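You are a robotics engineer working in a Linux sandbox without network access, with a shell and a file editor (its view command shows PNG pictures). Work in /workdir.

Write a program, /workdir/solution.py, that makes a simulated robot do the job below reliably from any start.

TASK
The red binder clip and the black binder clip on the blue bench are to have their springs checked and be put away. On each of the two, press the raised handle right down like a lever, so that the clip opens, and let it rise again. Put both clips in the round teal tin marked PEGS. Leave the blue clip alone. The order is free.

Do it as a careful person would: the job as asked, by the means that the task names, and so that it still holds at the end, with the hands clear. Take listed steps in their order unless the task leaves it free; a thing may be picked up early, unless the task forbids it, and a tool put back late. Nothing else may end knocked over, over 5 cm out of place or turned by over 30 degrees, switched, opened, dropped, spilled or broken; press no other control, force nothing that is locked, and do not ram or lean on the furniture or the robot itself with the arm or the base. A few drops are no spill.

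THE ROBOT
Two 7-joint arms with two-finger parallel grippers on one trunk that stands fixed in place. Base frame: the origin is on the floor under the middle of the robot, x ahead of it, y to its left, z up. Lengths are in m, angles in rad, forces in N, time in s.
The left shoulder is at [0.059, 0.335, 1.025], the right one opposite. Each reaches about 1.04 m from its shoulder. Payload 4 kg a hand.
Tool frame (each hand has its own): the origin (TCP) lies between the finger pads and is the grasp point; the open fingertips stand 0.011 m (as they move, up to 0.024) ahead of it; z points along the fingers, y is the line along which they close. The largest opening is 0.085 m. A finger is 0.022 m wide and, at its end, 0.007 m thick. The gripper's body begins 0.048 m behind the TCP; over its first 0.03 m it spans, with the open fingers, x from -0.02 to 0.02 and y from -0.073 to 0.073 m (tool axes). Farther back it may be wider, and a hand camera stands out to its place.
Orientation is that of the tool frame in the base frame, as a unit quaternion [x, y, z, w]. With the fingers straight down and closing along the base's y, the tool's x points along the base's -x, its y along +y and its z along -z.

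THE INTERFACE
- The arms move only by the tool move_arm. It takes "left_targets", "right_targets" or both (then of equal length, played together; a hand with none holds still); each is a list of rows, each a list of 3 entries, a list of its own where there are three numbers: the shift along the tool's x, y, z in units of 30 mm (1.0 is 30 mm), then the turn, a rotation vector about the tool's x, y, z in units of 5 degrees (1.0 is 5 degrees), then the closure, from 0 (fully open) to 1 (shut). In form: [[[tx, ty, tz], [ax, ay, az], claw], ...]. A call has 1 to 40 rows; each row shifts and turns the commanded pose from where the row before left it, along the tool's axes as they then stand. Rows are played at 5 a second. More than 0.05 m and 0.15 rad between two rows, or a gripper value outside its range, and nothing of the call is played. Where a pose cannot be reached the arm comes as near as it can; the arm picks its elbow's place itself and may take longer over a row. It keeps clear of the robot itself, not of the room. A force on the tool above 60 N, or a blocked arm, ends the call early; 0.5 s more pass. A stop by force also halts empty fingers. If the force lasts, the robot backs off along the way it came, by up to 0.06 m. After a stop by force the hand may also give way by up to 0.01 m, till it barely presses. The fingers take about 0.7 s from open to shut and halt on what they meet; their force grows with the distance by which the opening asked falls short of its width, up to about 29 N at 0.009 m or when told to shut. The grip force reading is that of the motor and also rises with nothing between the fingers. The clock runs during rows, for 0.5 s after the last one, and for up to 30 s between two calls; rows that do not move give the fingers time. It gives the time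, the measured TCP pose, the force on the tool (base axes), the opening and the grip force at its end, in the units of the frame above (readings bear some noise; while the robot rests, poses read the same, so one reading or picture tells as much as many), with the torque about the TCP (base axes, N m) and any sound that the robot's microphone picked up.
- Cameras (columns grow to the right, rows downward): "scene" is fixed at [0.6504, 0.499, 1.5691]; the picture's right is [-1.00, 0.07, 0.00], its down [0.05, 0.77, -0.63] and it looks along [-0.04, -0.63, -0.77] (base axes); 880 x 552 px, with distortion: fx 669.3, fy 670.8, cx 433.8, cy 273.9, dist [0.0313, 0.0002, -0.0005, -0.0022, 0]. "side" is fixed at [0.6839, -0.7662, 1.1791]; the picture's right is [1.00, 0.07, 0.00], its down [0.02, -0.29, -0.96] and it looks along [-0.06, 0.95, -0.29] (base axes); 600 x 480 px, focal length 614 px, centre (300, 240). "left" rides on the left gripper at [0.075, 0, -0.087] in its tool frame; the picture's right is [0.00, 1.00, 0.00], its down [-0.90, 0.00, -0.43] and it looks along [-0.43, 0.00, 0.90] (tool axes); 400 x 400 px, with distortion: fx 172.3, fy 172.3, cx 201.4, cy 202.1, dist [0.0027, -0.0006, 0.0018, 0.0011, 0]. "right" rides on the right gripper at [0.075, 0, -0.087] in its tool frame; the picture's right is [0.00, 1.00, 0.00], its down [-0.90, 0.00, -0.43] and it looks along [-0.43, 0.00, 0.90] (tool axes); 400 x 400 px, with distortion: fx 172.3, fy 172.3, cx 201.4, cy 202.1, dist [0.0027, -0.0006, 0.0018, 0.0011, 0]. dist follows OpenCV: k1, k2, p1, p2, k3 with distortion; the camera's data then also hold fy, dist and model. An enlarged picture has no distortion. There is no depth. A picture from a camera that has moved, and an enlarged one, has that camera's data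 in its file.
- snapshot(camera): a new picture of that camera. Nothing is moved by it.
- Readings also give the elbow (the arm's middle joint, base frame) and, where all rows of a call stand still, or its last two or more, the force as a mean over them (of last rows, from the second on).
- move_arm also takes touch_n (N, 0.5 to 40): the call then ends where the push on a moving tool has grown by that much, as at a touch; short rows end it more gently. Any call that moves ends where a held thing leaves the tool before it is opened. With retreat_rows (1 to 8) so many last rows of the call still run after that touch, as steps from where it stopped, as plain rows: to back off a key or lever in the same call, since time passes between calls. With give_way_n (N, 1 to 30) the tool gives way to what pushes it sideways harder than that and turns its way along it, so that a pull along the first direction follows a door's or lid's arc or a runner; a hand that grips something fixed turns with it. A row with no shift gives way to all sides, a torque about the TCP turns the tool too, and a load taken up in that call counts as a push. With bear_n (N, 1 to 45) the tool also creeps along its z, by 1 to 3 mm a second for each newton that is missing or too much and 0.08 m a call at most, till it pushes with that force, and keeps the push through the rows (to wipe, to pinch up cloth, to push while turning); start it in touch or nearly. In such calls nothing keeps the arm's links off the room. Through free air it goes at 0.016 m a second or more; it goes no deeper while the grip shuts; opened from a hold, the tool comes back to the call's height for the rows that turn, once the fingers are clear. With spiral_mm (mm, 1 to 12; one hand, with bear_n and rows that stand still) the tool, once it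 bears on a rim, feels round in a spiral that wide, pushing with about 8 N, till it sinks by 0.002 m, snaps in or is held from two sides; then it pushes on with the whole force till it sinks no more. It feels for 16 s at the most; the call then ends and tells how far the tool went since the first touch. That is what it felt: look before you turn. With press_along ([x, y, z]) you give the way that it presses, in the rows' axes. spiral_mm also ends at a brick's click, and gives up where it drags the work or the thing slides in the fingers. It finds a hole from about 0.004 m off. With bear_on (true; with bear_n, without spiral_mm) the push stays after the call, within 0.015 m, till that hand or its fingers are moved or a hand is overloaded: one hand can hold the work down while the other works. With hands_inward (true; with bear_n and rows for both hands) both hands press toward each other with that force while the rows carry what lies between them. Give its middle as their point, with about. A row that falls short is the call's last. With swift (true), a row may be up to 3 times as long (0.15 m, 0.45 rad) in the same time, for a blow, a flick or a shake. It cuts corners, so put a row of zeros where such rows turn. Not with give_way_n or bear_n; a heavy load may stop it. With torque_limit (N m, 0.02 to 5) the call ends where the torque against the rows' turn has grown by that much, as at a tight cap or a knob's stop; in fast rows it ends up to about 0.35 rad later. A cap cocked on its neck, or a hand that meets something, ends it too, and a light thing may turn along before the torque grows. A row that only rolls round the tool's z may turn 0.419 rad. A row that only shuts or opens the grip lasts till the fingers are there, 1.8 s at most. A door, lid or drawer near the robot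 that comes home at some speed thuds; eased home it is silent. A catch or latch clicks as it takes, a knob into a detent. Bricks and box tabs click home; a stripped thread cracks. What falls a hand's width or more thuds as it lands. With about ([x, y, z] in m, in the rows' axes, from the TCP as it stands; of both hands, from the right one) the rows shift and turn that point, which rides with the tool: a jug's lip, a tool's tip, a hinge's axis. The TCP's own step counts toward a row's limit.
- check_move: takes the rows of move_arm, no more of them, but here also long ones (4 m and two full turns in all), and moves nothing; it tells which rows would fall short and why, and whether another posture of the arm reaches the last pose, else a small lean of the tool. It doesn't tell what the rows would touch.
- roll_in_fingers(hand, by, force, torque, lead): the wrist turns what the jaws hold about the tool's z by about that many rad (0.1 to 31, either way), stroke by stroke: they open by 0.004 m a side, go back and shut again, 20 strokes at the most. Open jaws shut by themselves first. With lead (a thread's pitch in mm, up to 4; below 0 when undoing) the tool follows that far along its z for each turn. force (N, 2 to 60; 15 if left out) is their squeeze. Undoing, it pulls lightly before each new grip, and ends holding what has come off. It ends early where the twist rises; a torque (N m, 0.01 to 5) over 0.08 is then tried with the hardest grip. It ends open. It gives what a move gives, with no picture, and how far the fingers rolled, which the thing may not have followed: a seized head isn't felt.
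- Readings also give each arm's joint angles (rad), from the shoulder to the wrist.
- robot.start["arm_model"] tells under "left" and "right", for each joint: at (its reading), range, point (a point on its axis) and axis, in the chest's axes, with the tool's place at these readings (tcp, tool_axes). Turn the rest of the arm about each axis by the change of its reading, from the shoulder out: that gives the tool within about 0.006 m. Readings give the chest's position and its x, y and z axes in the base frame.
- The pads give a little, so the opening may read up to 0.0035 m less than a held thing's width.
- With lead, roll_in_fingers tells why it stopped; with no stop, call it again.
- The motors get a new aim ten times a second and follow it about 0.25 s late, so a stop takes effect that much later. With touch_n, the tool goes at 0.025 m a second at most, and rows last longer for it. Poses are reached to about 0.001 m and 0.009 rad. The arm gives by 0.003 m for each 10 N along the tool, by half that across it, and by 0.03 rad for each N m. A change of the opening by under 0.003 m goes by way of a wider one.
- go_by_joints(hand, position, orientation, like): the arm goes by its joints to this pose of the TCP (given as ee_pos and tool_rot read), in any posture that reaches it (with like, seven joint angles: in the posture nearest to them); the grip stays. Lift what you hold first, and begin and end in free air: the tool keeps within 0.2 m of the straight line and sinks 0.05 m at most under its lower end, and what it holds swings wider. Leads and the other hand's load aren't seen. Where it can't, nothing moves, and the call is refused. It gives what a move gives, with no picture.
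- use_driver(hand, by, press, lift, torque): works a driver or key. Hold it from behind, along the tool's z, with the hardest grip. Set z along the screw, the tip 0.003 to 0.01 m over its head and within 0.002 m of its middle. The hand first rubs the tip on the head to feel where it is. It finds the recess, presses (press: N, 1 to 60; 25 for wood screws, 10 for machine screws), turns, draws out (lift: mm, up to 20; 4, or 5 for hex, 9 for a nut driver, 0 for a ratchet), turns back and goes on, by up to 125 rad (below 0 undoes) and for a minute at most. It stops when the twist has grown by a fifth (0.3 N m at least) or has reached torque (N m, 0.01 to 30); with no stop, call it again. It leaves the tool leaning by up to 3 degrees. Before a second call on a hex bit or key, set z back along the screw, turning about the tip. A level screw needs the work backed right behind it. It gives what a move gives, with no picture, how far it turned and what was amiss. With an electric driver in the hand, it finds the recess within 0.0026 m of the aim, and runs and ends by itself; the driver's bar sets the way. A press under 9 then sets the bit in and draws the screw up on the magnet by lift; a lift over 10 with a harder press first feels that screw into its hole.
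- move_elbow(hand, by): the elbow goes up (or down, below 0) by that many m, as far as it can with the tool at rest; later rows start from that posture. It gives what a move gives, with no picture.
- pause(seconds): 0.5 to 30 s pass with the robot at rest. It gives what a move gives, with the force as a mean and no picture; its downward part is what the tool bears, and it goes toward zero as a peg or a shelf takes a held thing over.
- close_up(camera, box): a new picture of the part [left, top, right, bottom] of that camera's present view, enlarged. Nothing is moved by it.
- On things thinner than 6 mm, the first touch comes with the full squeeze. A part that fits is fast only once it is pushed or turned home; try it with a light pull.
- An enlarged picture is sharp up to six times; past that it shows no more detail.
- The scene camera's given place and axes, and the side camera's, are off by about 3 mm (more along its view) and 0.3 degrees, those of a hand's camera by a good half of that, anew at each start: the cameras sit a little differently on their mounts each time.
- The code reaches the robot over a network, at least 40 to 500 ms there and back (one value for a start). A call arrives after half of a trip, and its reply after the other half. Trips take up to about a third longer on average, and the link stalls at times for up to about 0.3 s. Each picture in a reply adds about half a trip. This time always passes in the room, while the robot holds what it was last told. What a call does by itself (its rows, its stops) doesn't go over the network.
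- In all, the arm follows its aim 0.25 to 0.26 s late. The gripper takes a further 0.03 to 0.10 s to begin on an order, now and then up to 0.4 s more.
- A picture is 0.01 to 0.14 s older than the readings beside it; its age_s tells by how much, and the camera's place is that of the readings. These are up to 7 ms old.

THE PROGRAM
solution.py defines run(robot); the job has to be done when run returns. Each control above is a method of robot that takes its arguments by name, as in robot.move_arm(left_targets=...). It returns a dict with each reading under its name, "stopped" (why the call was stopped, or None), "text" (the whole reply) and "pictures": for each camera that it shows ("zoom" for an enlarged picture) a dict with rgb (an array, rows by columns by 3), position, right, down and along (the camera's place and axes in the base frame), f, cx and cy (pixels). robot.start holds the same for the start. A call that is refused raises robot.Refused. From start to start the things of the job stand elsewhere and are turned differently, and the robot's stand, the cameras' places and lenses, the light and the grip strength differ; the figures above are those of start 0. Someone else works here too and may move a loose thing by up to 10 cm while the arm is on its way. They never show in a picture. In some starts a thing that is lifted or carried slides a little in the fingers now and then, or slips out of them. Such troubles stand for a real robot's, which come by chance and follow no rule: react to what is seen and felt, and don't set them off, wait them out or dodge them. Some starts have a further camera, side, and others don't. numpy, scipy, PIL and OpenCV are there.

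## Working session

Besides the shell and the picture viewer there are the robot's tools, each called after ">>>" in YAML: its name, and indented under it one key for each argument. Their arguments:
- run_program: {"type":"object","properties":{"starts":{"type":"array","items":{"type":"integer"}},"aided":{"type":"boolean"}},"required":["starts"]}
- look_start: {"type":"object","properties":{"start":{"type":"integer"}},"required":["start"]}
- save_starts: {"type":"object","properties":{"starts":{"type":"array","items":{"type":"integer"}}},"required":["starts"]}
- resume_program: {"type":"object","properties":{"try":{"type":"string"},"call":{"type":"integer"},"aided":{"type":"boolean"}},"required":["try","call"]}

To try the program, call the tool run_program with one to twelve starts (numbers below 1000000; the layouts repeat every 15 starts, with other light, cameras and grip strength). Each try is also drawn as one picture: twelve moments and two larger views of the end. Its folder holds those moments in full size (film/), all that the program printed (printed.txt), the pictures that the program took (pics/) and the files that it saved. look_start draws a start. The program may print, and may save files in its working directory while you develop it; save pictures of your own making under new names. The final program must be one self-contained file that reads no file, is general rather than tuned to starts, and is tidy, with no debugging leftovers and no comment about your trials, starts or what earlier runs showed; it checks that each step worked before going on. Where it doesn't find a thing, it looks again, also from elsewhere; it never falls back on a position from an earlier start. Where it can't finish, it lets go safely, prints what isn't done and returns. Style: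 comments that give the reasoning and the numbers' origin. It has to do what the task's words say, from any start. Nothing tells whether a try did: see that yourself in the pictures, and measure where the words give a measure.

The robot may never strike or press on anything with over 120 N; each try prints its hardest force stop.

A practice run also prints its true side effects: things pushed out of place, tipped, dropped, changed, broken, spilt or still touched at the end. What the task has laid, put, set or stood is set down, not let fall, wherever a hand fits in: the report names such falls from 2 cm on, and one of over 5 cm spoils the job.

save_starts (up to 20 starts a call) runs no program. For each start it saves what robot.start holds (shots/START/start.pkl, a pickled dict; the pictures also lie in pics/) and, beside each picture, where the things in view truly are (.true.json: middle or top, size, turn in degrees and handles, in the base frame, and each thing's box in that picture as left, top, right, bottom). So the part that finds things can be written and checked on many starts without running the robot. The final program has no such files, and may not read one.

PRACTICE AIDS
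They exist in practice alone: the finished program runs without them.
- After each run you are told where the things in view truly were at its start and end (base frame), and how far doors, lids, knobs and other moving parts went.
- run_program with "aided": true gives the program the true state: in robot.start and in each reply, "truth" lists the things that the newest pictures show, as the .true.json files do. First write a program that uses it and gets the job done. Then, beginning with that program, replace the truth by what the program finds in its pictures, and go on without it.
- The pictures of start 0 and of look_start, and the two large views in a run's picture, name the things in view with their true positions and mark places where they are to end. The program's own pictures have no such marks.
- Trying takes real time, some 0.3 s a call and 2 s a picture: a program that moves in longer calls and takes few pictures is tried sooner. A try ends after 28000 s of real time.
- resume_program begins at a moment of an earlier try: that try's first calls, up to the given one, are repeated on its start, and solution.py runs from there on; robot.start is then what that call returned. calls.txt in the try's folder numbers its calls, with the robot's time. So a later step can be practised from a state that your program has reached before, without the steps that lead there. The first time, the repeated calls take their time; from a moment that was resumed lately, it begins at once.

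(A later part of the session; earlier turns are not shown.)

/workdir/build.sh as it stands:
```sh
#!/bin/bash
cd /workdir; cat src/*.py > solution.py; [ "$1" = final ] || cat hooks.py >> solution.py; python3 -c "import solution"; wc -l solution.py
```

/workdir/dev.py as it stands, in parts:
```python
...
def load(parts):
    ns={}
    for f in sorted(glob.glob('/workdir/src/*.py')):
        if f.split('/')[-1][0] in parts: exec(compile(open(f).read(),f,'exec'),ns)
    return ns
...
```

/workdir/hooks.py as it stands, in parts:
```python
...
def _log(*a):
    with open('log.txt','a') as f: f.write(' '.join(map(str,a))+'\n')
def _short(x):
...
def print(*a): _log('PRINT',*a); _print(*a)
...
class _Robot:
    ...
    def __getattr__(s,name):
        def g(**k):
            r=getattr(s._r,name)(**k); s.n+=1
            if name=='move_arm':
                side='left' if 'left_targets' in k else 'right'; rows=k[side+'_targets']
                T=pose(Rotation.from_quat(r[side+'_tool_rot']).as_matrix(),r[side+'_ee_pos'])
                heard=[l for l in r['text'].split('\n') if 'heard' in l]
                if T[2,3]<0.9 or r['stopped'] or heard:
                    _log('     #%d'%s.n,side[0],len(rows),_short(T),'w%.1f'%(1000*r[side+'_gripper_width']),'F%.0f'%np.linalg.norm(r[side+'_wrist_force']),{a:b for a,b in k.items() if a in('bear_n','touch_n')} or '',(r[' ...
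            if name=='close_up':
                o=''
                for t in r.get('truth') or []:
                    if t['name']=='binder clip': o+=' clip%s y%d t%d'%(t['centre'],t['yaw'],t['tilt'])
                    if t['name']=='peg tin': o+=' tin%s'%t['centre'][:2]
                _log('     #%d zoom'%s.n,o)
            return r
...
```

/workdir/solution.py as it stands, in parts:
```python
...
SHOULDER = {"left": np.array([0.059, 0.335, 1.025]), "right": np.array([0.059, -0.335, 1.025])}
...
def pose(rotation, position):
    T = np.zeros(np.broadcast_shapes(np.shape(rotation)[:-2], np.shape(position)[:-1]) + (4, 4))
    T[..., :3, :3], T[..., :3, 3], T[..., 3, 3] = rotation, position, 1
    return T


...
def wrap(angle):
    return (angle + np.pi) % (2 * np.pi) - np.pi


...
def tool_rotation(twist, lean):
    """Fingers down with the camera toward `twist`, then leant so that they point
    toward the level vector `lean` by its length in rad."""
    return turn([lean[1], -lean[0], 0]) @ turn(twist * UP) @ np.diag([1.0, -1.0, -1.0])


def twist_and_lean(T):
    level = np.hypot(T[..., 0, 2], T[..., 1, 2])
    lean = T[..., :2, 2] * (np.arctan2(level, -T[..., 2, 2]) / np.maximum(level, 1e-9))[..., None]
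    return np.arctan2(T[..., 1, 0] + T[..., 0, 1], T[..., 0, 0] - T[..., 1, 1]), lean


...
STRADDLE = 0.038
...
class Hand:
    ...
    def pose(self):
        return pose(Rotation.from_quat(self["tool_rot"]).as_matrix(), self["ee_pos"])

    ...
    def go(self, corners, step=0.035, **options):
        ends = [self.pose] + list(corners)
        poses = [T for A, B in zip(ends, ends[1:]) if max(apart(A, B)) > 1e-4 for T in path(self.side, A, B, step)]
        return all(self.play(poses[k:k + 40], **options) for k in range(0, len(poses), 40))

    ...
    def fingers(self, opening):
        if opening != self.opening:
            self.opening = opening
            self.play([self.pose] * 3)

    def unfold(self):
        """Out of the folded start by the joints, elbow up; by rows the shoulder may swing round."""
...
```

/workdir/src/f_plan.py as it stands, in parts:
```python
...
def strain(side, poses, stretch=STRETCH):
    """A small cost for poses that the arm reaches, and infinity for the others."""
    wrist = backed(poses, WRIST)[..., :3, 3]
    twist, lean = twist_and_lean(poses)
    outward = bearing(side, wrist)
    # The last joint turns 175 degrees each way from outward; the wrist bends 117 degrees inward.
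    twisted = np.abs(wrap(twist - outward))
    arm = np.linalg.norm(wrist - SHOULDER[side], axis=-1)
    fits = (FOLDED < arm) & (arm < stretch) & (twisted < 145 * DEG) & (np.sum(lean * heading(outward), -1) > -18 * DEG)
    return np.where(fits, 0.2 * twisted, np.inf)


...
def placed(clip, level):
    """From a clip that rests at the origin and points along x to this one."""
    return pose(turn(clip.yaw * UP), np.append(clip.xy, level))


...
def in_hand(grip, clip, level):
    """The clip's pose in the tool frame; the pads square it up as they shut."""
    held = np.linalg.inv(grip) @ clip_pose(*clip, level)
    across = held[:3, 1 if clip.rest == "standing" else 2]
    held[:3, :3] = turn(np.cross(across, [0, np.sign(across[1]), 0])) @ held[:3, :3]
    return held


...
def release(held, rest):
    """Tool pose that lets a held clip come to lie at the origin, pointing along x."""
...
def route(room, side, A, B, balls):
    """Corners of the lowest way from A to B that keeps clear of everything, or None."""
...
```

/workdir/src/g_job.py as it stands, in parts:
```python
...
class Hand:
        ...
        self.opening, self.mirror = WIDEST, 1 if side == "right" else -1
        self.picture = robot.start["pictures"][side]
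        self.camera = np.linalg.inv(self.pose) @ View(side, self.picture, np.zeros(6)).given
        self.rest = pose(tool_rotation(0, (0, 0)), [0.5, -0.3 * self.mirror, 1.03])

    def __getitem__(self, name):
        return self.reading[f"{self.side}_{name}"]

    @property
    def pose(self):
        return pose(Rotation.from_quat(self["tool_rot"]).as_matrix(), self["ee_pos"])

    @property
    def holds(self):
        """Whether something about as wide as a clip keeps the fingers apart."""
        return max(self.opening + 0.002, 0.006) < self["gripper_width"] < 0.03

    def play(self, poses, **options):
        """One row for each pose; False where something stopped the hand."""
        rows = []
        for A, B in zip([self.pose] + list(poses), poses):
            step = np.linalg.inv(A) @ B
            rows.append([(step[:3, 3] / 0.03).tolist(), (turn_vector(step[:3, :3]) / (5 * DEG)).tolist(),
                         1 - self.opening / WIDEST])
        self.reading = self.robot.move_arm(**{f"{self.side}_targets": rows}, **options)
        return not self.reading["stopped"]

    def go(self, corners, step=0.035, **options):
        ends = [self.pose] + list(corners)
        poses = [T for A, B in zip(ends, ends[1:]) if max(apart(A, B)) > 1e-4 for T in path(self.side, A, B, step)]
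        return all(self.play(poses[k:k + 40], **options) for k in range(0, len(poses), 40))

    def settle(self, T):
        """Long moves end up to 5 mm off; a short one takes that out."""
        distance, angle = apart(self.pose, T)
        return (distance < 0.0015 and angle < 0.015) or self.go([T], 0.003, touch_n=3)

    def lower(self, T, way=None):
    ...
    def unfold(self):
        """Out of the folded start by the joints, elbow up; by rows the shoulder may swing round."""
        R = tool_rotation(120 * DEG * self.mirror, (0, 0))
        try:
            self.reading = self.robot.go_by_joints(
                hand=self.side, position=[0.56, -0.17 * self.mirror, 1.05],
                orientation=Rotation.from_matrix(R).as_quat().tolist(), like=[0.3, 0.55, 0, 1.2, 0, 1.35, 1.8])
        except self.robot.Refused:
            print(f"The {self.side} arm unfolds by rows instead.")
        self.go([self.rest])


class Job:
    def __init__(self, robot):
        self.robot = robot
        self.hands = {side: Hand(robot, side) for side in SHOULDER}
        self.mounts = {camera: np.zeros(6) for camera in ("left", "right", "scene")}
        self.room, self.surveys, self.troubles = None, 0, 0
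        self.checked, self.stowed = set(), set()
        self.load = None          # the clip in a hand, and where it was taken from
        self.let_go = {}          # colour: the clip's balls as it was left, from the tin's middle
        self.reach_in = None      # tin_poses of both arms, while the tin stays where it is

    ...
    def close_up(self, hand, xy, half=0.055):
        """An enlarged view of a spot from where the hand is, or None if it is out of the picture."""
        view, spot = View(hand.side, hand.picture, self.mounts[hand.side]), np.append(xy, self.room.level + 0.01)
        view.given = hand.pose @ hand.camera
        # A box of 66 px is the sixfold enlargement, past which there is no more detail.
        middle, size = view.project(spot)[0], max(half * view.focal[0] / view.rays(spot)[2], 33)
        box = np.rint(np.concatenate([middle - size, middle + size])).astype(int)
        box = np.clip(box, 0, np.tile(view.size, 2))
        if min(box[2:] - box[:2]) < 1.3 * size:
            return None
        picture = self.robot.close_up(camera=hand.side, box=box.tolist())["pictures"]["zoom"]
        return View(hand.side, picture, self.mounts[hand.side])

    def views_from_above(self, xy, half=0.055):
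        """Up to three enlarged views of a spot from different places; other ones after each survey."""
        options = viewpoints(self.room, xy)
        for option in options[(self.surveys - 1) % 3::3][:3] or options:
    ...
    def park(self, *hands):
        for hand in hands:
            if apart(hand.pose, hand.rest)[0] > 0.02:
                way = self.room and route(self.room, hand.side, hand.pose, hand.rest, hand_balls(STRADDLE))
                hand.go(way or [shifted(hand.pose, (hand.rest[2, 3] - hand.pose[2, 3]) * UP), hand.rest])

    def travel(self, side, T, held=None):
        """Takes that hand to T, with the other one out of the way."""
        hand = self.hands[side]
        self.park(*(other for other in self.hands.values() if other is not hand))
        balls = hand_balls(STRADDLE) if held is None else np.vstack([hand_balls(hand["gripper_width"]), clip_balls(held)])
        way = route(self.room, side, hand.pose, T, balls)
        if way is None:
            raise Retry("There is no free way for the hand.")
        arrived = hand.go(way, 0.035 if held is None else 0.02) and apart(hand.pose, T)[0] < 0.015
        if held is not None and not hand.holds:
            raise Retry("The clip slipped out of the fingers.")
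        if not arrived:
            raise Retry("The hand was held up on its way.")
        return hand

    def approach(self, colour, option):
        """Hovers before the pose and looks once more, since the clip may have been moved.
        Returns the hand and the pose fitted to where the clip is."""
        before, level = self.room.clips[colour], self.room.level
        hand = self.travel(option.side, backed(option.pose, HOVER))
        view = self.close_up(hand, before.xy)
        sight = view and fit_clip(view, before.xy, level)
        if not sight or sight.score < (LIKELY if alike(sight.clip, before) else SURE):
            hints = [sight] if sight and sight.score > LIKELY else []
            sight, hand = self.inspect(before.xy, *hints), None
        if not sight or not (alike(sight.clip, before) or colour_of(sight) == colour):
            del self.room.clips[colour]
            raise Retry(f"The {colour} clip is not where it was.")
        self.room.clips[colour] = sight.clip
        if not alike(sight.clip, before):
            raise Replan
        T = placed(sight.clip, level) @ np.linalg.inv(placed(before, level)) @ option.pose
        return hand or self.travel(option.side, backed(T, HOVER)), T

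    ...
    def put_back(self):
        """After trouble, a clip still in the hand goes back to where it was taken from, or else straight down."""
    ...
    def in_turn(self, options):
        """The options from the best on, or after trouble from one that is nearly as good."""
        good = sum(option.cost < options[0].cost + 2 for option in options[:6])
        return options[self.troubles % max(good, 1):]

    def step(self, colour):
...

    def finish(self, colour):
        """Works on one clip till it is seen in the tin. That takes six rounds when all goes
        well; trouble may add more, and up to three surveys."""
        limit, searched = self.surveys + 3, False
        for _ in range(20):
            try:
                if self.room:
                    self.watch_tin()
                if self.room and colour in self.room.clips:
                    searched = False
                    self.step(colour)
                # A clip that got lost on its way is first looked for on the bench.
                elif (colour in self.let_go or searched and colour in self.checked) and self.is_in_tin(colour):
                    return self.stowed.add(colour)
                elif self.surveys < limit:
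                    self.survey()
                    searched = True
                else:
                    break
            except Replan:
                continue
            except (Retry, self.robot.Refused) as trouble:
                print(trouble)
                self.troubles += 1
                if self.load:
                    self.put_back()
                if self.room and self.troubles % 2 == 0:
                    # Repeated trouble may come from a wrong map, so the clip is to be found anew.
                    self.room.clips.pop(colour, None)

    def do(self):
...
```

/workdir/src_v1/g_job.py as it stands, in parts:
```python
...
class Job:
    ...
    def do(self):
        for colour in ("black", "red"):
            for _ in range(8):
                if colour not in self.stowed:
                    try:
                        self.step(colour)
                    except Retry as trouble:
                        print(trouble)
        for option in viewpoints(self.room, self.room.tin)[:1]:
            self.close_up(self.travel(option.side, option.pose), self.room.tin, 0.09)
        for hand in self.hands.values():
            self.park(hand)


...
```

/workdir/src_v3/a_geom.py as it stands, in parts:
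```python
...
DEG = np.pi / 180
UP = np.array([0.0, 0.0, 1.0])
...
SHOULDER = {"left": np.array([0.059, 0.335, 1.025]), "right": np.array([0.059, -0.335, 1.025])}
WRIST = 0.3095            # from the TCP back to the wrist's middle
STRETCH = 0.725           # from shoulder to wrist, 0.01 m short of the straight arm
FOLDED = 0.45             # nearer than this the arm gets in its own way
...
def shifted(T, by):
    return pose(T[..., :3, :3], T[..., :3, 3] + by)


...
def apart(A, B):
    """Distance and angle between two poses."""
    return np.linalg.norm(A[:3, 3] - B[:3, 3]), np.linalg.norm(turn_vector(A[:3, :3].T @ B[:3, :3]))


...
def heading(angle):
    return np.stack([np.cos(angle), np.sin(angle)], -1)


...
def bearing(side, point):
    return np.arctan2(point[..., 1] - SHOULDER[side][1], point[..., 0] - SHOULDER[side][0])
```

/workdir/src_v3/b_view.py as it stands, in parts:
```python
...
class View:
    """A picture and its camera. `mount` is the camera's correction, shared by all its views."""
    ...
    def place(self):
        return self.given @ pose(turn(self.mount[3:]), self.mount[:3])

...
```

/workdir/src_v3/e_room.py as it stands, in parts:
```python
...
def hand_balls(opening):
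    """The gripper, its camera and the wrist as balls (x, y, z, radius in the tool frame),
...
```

```bash
cd /workdir && cat > t_x.py <<'EOF'
from dev import *
ns=load('ab'); globals().update(ns)
for f in sorted(glob.glob('runs/022_start101/pics/*left.png'))[:27]:
    import json
    d=json.load(open(f.replace('.png','.json')))
    r=np.array(d['right']); print(f[-12:],np.round(d['position'],3),'twist %.0f'%(np.arctan2(r[0],-r[1])/DEG))
EOF
python3 t_x.py; grep -n "^1[01][0-9] \|^12[0-9] " runs/023_start101/calls.txt | head -3; cat runs/023_start101/calls.txt | tail -30
```

```text
000_left.png [0.436 0.303 1.11 ] twist 180
010_left.png [0.754 0.241 1.09 ] twist 50
013_left.png [0.822 0.112 1.11 ] twist -2
015_left.png [0.837 0.283 1.105] twist -0
017_left.png [0.745 0.3   1.095] twist 0
020_left.png [0.744 0.075 1.095] twist -0
022_left.png [0.642 0.081 1.092] twist -0
024_left.png [0.618 0.235 1.087] twist -60
027_left.png [0.558 0.038 1.087] twist -120
168_left.png [0.736 0.227 1.095] twist 34
170_left.png [0.791 0.093 1.108] twist -15
172_left.png [0.803 0.263 1.105] twist -14
174_left.png [0.716 0.281 1.093] twist -15
176_left.png [0.712 0.056 1.098] twist -15
179_left.png [0.607 0.061 1.091] twist -15
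181_left.png [0.583 0.18  1.086] twist -60
183_left.png [0.58  0.178 1.086] twist -60
221_left.png [0.705 0.251 1.087] twist 65
223_left.png [0.793 0.132 1.106] twist 12
225_left.png [0.802 0.301 1.107] twist 14
227_left.png [0.714 0.318 1.092] twist 15
229_left.png [0.713 0.092 1.095] twist 14
231_left.png [0.606 0.104 1.091] twist 15
233_left.png [0.603 0.244 1.085] twist -45
235_left.png [0.591 0.192 1.088] twist -57
272_left.png [0.754 0.24  1.094] twist 50
274_left.png [0.824 0.116 1.109] twist -2
100:100 208.2 s snapshot
101:101 212.9 s move_arm
102:102 213.1 s close_up
102 213.1 s close_up
103 216.5 s move_arm
104 218.1 s move_arm
105 220.8 s move_arm
106 222.3 s move_arm
107 223.6 s move_arm
108 232.3 s move_arm
109 233.3 s move_arm
110 234.1 s move_arm
111 236.7 s move_arm
112 238.2 s move_arm
113 241.4 s move_arm
114 242.9 s move_arm
115 243.0 s snapshot
116 249.0 s move_arm
117 249.1 s close_up
118 251.8 s move_arm
119 254.0 s move_arm
120 256.7 s move_arm
121 259.2 s move_arm
122 261.9 s move_arm
123 264.5 s move_arm
124 266.4 s move_arm
125 268.1 s move_arm
126 269.8 s move_arm
127 269.9 s snapshot
128 274.1 s move_arm
129 274.3 s snapshot
130 274.5 s check_move
131 274.6 s check_move
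```

```bash
cd /workdir && cat src/*.py > solution.py && cat >> solution.py <<'EOF'


def run(robot):
    hands={s:Hand(robot,s) for s in SHOULDER}
    for h in hands.values(): h.unfold()
    def st(h,t): 
        tw,le=twist_and_lean(h.pose); print(t,h.side,np.round(h.pose[:3,3],3),'tw%.0f'%(tw/DEG),np.round(le/DEG),h['joint angles'],'t%.0f'%h.reading['time'],h.reading['stopped'])
    def gj(h,T,like,t):
        try:
            h.reading=robot.go_by_joints(hand=h.side,position=T[:3,3].tolist(),orientation=Rotation.from_matrix(T[:3,:3]).as_quat().tolist(),like=list(map(float,like))); st(h,t); return True
        except robot.Refused as e: print(t,'refused',str(e)[:300])
    h=hands['left']; h.fingers(STRADDLE); st(h,'rest'); q=np.array(h['joint angles']); q0=q.copy()
    f=q.copy(); f[4]=wrap(f[4]+np.pi); f[5]*=-1; f[6]=wrap(f[6]+np.pi)
    ok=gj(h,h.rest,f,'flip')
    if not ok or h['joint angles'][5]>0:
        # by rows: round the straight wrist
        P=lambda tw,lx,ly: pose(tool_rotation(tw*DEG,np.array([lx,ly])*DEG),np.array([0.52,0.2,1.15])+0.3095*tool_rotation(0,np.array([lx,ly])*DEG)[:,2])
        for a in ((60,20,-5),(60,40,-12),(60,65,-20),(60,75,-22),(60,70,20),(60,50,25),(60,30,15),(60,20,-5)):
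            h.go([P(*a)]); st(h,str(a))
        h.go([h.rest]); st(h,'rest')
    for tw in (60,0,-60,-120):
        h.go([pose(tool_rotation(tw*DEG,(0,0)),[0.58,0.15,1.0])]); st(h,'tw%d'%tw)
    h.go([h.rest]); st(h,'rest')
    gj(h,h.rest,q0,'back')
EOF
```

```text
(no output)
```

>>> run_program:
  starts: [11]
  aided: true

```text
start 11: the program ran to its end; ended at 54 s after 12 calls; force stops 0; side effects: none; picture: runs/024_start11/film.png
truly, at the start (base frame, m): red binder clip handle middle [0.711, 0.25, 0.772], turned to -0.0 degrees (shut 0.0, open 32.0); black binder clip handle middle [0.734, -0.091, 0.772], turned to -0.0 degrees (shut 0.0, open 32.0); binder clip middle [0.721, 0.249, 0.772], turned -96.0 degrees; peg tin middle [0.815, 0.024, 0.786], turned -78.0 degrees; binder clip middle [0.724, -0.09, 0.772], turned 87.0 degrees; blue binder clip handle middle [0.644, 0.049, 0.772], turned to -0.0 degrees (shut 0.0, open 32.0); binder clip middle [0.654, 0.05, 0.772], turned -90.0 degrees
truly, at the end (base frame, m): red binder clip handle middle [0.711, 0.25, 0.772], turned to -0.0 degrees (shut 0.0, open 32.0); black binder clip handle middle [0.734, -0.091, 0.772], turned to -0.0 degrees (shut 0.0, open 32.0); binder clip middle [0.721, 0.249, 0.772], turned -96.0 degrees; peg tin middle [0.815, 0.024, 0.786], turned -78.0 degrees; binder clip middle [0.724, -0.09, 0.772], turned 87.0 degrees; black fabric weight middle [0.662, 0.39, 0.766], turned -85.0 degrees; ribbon roll middle [0.712, 0.328, 0.774], turned -90.0 degrees; pin tin lid middle [0.776, 0.419, 0.867], turned to -0.0 degrees (shut 0.0, open 120.0); lining roll middle [0.635, 0.587, 0.895], turned 50.0 degrees; nozzle cap middle [0.815, 0.35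, 0.898], turned -112.0 degrees; glue nozzle middle [0.815, 0.35, 0.886], turned -112.0 degrees; lid middle [0.84, 0.292, 0.923], turned -115.0 degrees; floral fabric piece middle [0.761, -0.373, 0.773]; pin tin middle [0.78, 0.418, 0.814], turned -105.0 degrees; spare glue bottle middle [0.815, 0.35, 0.818], turned -112.0 degrees; blue binder clip handle middle [0.644, 0.049, 0.772], turned to -0.0 degrees (shut 0.0, open 32.0)
truly, parts that move: red binder clip handle turns from 0 (shut) to 32 (open) degrees: -0 at the start, -0 to -0 on the way, -0 at the end; black binder clip handle turns from 0 (shut) to 32 (open) degrees: -0 at the start, -0 to -0 on the way, -0 at the end; blue binder clip handle turns from 0 (shut) to 32 (open) degrees: -0 at the start, -0 to -0 on the way, -0 at the end; pin tin lid turns from 0 (shut) to 120 (open) degrees: -0 at the start, -0 to -0 on the way, -0 at the end
rest left [0.499 0.3   1.03 ] tw0 [0. 0.] [0.38, 0.339, 0.443, 1.524, -0.148, 1.309, 0.077] t16 None
flip left [0.5  0.3  1.03] tw0 [ 0. -0.] [0.41, 0.347, 0.489, 1.518, 2.972, -1.314, -3.049] t29 None
tw60 left [0.545 0.215 1.012] tw34 [-0.  0.] [0.869, 1.173, 2.005, 1.363, 1.918, -2.047, -3.061] t31 None
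tw0 left [0.58 0.15 1.  ] tw0 [-0. -0.] [0.911, 1.065, 1.703, 1.178, 2.005, -1.869, -2.779] t33 None
tw-60 left [0.58  0.15  1.001] tw-60 [ 0. -0.] [0.913, 0.941, 1.477, 1.187, 2.187, -1.721, -1.799] t35 None
tw-120 left [0.58  0.149 1.   ] tw-120 [-0.  0.] [0.887, 0.859, 1.293, 1.176, 2.327, -1.63, -0.84] t38 None
rest left [0.499 0.3   1.03 ] tw0 [ 0. -0.] [0.887, 0.885, 1.782, 1.536, 2.26, -1.756, -2.351] t42 None
back left [0.5  0.3  1.03] tw0 [0. 0.] [0.36, 0.339, 0.412, 1.518, -0.136, 1.307, 0.061] t54 None
```

```bash
cd /workdir && cat t_plan.py && python3 - <<'EOF'
def sub(f,a,b):
    s=open(f).read(); assert s.count(a)==1,(f,a,s.count(a)); open(f,'w').write(s.replace(a,b))
sub('src/a_geom.py','''WRIST = 0.3095            # from the TCP back to the wrist's middle
''','''UPPER_ARM, FOREARM = 0.421, 0.314
WRIST = 0.3095            # from the TCP back to the wrist's middle
''')
sub('src/f_plan.py','''    outward = bearing(side, wrist)
    # The last joint turns 175 degrees each way from outward; the wrist bends 117 degrees inward.
    twisted = np.abs(wrap(twist - outward))
    arm = np.linalg.norm(wrist - SHOULDER[side], axis=-1)
    fits = (FOLDED < arm) & (arm < stretch) & (twisted < 145 * DEG) & (np.sum(lean * heading(outward), -1) > -18 * DEG)
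    return np.where(fits, 0.2 * twisted, np.inf)
''','''    outward, arm = bearing(side, wrist), np.linalg.norm(wrist - SHOULDER[side], axis=-1)
    twisted, leant = np.abs(wrap(twist - outward)), np.sum(lean * heading(outward), -1)
    # The last joint turns 175 degrees each way from outward; the wrist bends 117 degrees inward.
    fits = (FOLDED < arm) & (arm < stretch) & (twisted < 145 * DEG) & (leant > -18 * DEG)
    # With the hand in line with the forearm the wrist may flip over, so it stays bent by 20 degrees.
    slope = (np.arcsin((wrist[..., 2] - SHOULDER[side][2]) / arm)
             - np.arccos(np.clip((arm ** 2 + FOREARM ** 2 - UPPER_ARM ** 2) / (2 * arm * FOREARM), -1, 1)))
    fits &= slope + np.pi / 2 - leant > 20 * DEG
    # The other hand waits 0.3 m off the middle, and the two need 0.16 m between their axes.
    fits &= wrist[..., 1] * np.sign(SHOULDER[side][1]) > -0.14
    return np.where(fits, 0.2 * twisted, np.inf)
''')
sub('src/g_job.py','''        self.reading = self.robot.move_arm(**{f"{self.side}_targets": rows}, **options)
        return not self.reading["stopped"]
''','''        try:
            self.reading = self.robot.move_arm(**{f"{self.side}_targets": rows}, **options)
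        except self.robot.Refused as refusal:
            print(refusal)
            return False
        return not self.reading["stopped"]
''')
sub('src/g_job.py','''    def play(self, poses, **options):''','''    @property
    def contorted(self):
        """At rest: whether the wrist has flipped or the elbow has sunk from its usual 1.41 m."""
        angles = self["joint angles"]
        return abs(angles[4]) > 1 or angles[5] < 0 or self["elbow"][2] < 1.25

    def near(self, T, distance, angle):
        return np.all(np.less(apart(self.pose, T), (distance, angle)))

    def play(self, poses, **options):''')
sub('src/g_job.py','''        distance, angle = apart(self.pose, T)
        return (distance < 0.0015 and angle < 0.015) or self.go([T], 0.003, touch_n=3)
''','''        return self.near(T, 0.0015, 0.015) or self.go([T], 0.003, touch_n=3)
''')
sub('src/g_job.py','''        """Out of the folded start by the joints, elbow up; by rows the shoulder may swing round."""
''','''        """By the joints into the usual posture, elbow up, and then to the resting place."""
''')
sub('src/g_job.py','''            if apart(hand.pose, hand.rest)[0] > 0.02:
                way = self.room and route(self.room, hand.side, hand.pose, hand.rest, hand_balls(STRADDLE))
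                hand.go(way or [shifted(hand.pose, (hand.rest[2, 3] - hand.pose[2, 3]) * UP), hand.rest])
''','''            if not hand.near(hand.rest, 0.02, 0.2):
                way = self.room and route(self.room, hand.side, hand.pose, hand.rest, hand_balls(STRADDLE))
                hand.go(way or [shifted(hand.pose, (hand.rest[2, 3] - hand.pose[2, 3]) * UP), hand.rest])
        for hand in hands:
            if hand.contorted:
                # On its way by the joints the hand may swing out by 0.2 m, so it starts high and near the middle.
                hand.go([shifted(hand.rest, [0, 0.17 * hand.mirror, 0.06])])
                hand.unfold()
''')
sub('src/g_job.py','''        arrived = hand.go(way, 0.035 if held is None else 0.02) and apart(hand.pose, T)[0] < 0.015
''','''        arrived = hand.go(way, 0.035 if held is None else 0.02) and hand.near(T, 0.015, 0.1)
''')
sub('src/g_job.py','''        self.room, self.surveys, self.troubles = None, 0, 0
''','''        self.room, self.surveys, self.troubles = None, 0, 0
        self.trying, self.failed = [], []       # the option in use, and those that led to trouble
''')
sub('src/g_job.py','''        before, level = self.room.clips[colour], self.room.level
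''','''        before, level, self.trying = self.room.clips[colour], self.room.level, [option]
''')
sub('src/g_job.py','''        """The options from the best on, or after trouble from one that is nearly as good."""
        good = sum(option.cost < options[0].cost + 2 for option in options[:6])
        return options[self.troubles % max(good, 1):]
''','''        """The options, best first, where one counts as worse the more it is like any that failed."""
        def doubt(option):
            gaps = [apart(option.pose, failed.pose) for failed in self.failed if failed.side == option.side]
            return sum(np.exp(-distance / 0.05 - angle / 0.5) for distance, angle in gaps)

        return sorted((option._replace(cost=option.cost + doubt(option)) for option in options),
                      key=lambda option: option.cost)
''')
sub('src/g_job.py','''            except (Retry, self.robot.Refused) as trouble:
                print(trouble)
                self.troubles += 1
                if self.load:
                    self.put_back()
                if self.room and self.troubles % 2 == 0:
                    # Repeated trouble may come from a wrong map, so the clip is to be found anew.
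                    self.room.clips.pop(colour, None)
''','''            except Retry as trouble:
                print(trouble)
                self.recover(colour)
''')
sub('src/g_job.py','''    def finish(self, colour):''','''    def recover(self, colour):
        """After trouble: empty hands, back at rest in their usual posture."""
        self.troubles += 1
        self.failed += self.trying
        if self.load:
            self.put_back()
        self.park(*self.hands.values())
        if self.room and self.troubles % 2 == 0:
            # Repeated trouble may come from a wrong map, so the clip is to be found anew.
            self.room.clips.pop(colour, None)

    def finish(self, colour):''')
sub('src/g_job.py','''        for _ in range(20):
            try:
''','''        for _ in range(20):
            self.trying = []
            try:
''')
sub('src/g_job.py','''        picture = self.robot.close_up(camera=hand.side, box=box.tolist())["pictures"]["zoom"]
        return View(hand.side, picture, self.mounts[hand.side])
''','''        try:
            picture = self.robot.close_up(camera=hand.side, box=box.tolist())["pictures"]["zoom"]
        except self.robot.Refused:
            return None
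        return View(hand.side, picture, self.mounts[hand.side])
''')
sub('hooks.py',"""(r['stopped'] or '')[:110],*heard)""","""(r['stopped'] or '')[:110],*heard)
                q=r[side+'_joint angles']
                if q[5]<0.4 or abs(q[4])>1.4 or abs(q[2])>1.3 or abs(q[6])>2.8: _log('POSTURE #%d'%s.n,side[0],_short(T),q)""")
EOF
./build.sh
```

```text
from dev import *
import pickle
ns=load('abcdef'); globals().update(ns)
ROOMS=pickle.load(open('rooms.pkl','rb'))
def room_of(k):
    r=Room.__new__(Room); r.__dict__.update({a:(b.copy() if hasattr(b,'copy') else b) for a,b in ROOMS[k].items()}); r.grid=Grid(WORK_LOW,WORK_HIGH,0.004)
    t=layout_truth(k); r.clips={c:Clip('standing',*t[c]) for c in ('red','black','blue')}
    return r
def desc(T):
    tw,le=twist_and_lean(T); return '[%.3f %.3f %.3f tw%.0f ln%.0f]'%(*T[:3,3],tw/DEG,np.linalg.norm(le)/DEG)
def sim(r,rng=None,verbose=True):
    reach={s:tin_poses(r,s) for s in SHOULDER}; taken=[]; out=[]
    for colour in ('black','red'):
        t0=time.time()
        to_tin=costs_to_tin(r,reach,taken); clip=r.clips[colour]; choices={}
        for grip in grip_options(r,colour,clip,stretch=STRETCH+0.005):
            held=in_hand(grip.pose,clip,r.level); choices.setdefault((grip.side,*np.round(held[:3,0],1)),(grip,held))
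        plan=choices and plan_laying(r,colour,clip,list(choices.values())[:8],to_tin)
        if not plan: out.append('%s NO LAY (%d)'%(colour,len(choices))); continue
        lying=plan[1]
        if rng is not None: lying=Clip('lying',lying.xy+rng.normal(0,0.004,2),lying.yaw+rng.normal(0,8*DEG))
        r.clips[colour]=lying
        if not press_options(r,colour,lying): out.append(colour+' NO PRESS')
        o=grip_options(r,colour,lying,to_tin)
        if not o: out.append(colour+' NO GRIP'); continue
        held=in_hand(o[0].pose,lying,r.level); del r.clips[colour]
        P,C=tin_costs(r,o[0].side,reach[o[0].side],held,taken); q=[Option(C[i],o[0].side,P[i]) for i in np.argsort(C)[:1] if np.isfinite(C[i])]
        if not q: out.append(colour+' NO TIN'); continue
        C=q[0].pose@held
        fall=apply(C,CORE)[2]-r.level-TIN_FLOOR-0.0052
        way=route(r,o[0].side,backed(o[0].pose,0.02),drawn_in(o[0].side,shifted(q[0].pose,HOVER*UP),STRETCH+0.005),np.vstack([hand_balls(0.024),clip_balls(held)]))
        balls=apply(C,BULK)[:,:2]-r.tin; taken=np.column_stack([balls,(0.005,0.010)])
        out.append('%s %s grip c%.1f ln%.0f tin ln%.0f fall %.0f low %.0f tilt %.0f%s %.1fs'%(colour[0],o[0].side[0],o[0].cost,np.linalg.norm(twist_and_lean(o[0].pose)[1])/DEG,np.linalg.norm(twist_and_lean(q[0].pose)[1])/DEG,1000*fall,1000*(lowest(q[0].pose,clip_balls(held))-r.level-TIN_FLOOR),np.arcsin(C[2,0])/DEG,'' if way else ' NO WAY',time.time()-t0))
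    return out
if __name__=='__main__':
    for k in range(15): print(k,np.round(ROOMS[k]['tin'],2),' | '.join(sim(room_of(k),np.random.default_rng(k))),flush=True)
1456 solution.py
```

```bash
cd /workdir && python3 - <<'EOF'
def sub(f,a,b):
    s=open(f).read(); assert s.count(a)==1,(f,a,s.count(a)); open(f,'w').write(s.replace(a,b))
sub('src/g_job.py','''            if not hand.near(hand.rest, 0.02, 0.2):
                way = self.room and route(self.room, hand.side, hand.pose, hand.rest, hand_balls(STRADDLE))
                hand.go(way or [shifted(hand.pose, (hand.rest[2, 3] - hand.pose[2, 3]) * UP), hand.rest])
        for hand in hands:
            if hand.contorted:
''','''            if hand.near(hand.rest, 0.02, 0.2):
                continue
            way = self.room and route(self.room, hand.side, hand.pose, hand.rest, hand_balls(STRADDLE))
            hand.go(way or [shifted(hand.pose, (hand.rest[2, 3] - hand.pose[2, 3]) * UP), hand.rest])
            if hand.contorted:
''')
sub('t_plan.py',"        lying=plan[1]\n","""        lying=plan[1]
        Tl=placed(lying,r.level)@release(in_hand(plan[0].pose,clip,r.level),'standing'); tw,le=twist_and_lean(Tl)
        out.append('lay c%.1f d%.0f tw%.0f ln%.0f,%.0f'%(plan[0].cost,1000*np.linalg.norm(lying.xy-clip.xy),tw/DEG,*(le/DEG)))
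""")
EOF
./build.sh; python3 t_plan.py
```

```text
1456 solution.py
0 [ 0.84 -0.04] lay c0.1 d14 tw34 ln-11,40 | b r grip c1.2 ln0 tin ln27 fall 6 low 2 tilt -42 0.7s | lay c1.2 d40 tw-26 ln29,30 | r l grip c0.7 ln10 tin ln24 fall 3 low 1 tilt -29 0.8s
1 [0.91 0.06] lay c1.0 d29 tw64 ln30,-29 | b r grip c2.4 ln0 tin ln48 fall 8 low 1 tilt -63 12.5s | lay c0.3 d12 tw-52 ln34,20 | r l grip c0.5 ln10 tin ln30 fall 5 low 1 tilt -35 0.3s
2 [ 0.65 -0.11] lay c1.1 d134 tw-127 ln11,-56 | b r grip c0.2 ln10 tin ln9 fall 1 low 1 tilt -16 0.5s | lay c1.1 d135 tw11 ln11,-37 | r l grip c0.4 ln10 tin ln3 fall 2 low 1 tilt -22 1.1s
3 [0.98 0.1 ] lay c0.5 d62 tw-93 ln40,-32 | b l grip c1.1 ln21 tin ln54 fall 7 low 1 tilt -49 1.1s | lay c1.4 d83 tw-7 ln43,38 | r l grip c0.2 ln10 tin ln42 fall 6 low 1 tilt -47 0.8s
4 [ 0.85 -0.02] lay c0.5 d4 tw38 ln20,-34 | b r grip c0.6 ln20 tin ln24 fall 3 low 1 tilt -11 0.2s | lay c0.2 d31 tw68 ln34,-19 | r l grip c0.9 ln0 tin ln24 fall 5 low 1 tilt -39 0.3s
5 [ 0.86 -0.07] lay c0.6 d52 tw61 ln25,-38 | b r grip c0.6 ln20 tin ln24 fall 3 low 1 tilt -11 0.2s | lay c0.5 d24 tw27 ln8,50 | r l grip c1.1 ln0 tin ln27 fall 6 low 1 tilt -42 1.4s
6 [ 0.83 -0.02] lay c0.4 d47 tw64 ln30,-29 | b r grip c0.5 ln20 tin ln21 fall 1 low 1 tilt -14 0.2s | lay c1.6 d76 tw75 ln41,2 | r l grip c0.8 ln0 tin ln21 fall 5 low 1 tilt -36 0.3s
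7 [0.72 0.08] lay c0.4 d10 tw38 ln20,-34 | b r grip c0.3 ln10 tin ln12 fall 2 low 1 tilt -13 0.3s | lay c6.7 d146 tw-26 ln29,30 | r l grip c0.4 ln0 tin ln9 fall 3 low 2 tilt -24 1.0s
8 [ 0.85 -0.04] lay c0.5 d13 tw38 ln20,-34 | b r grip c0.5 ln20 tin ln24 fall 3 low 1 tilt -11 0.2s | lay c0.2 d30 tw-179 ln21,40 | r l grip c0.8 ln0 tin ln24 fall 5 low 1 tilt -39 2.8s
9 [ 0.87 -0.04] lay c0.8 d38 tw34 ln11,-40 | b r grip c0.8 ln20 tin ln27 fall 4 low 1 tilt -8 0.2s | lay c3.7 d125 tw49 ln-4,64 | r r grip c0.9 ln20 tin ln30 fall 6 low 5 tilt -25 0.9s
10 [0.92 0.1 ] lay c0.5 d33 tw11 ln11,-37 | b l grip c1.1 ln30 tin ln33 fall 2 low 1 tilt -12 3.7s | lay c0.8 d82 tw-3 ln32,40 | r l grip c0.1 ln0 tin ln27 fall 6 low 1 tilt -42 1.7s
11 [0.82 0.02] lay c0.4 d54 tw38 ln20,-34 | b r grip c0.6 ln20 tin ln21 fall 1 low 1 tilt -14 0.2s | lay c1.4 d35 tw-7 ln43,38 | r l grip c0.3 ln0 tin ln18 fall 4 low 1 tilt -33 0.4s
12 [ 0.95 -0.04] lay c7.4 d161 tw64 ln31,-29 | b r grip c0.8 ln0 tin ln48 fall 8 low 1 tilt -63 0.1s | lay c1.9 d209 tw19 ln29,57 | r r grip c0.5 ln20 tin ln39 fall 4 low 1 tilt -34 1.4s
13 [ 0.85 -0.14] lay c0.4 d36 tw34 ln11,-40 | b r grip c0.5 ln20 tin ln18 fall 1 low 1 tilt -17 0.2s | lay c0.3 d13 tw-56 ln40,11 | r r grip c0.4 ln10 tin ln15 fall 2 low 1 tilt -20 0.4s
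14 [ 0.95 -0.03] lay c0.9 d51 tw64 ln30,-29 | b r grip c1.3 ln10 tin ln48 fall 9 low 1 tilt -73 0.2s | lay c0.6 d79 tw68 ln34,-19 | r r grip c0.8 ln10 tin ln39 fall 8 low 1 tilt -64 0.2s
```

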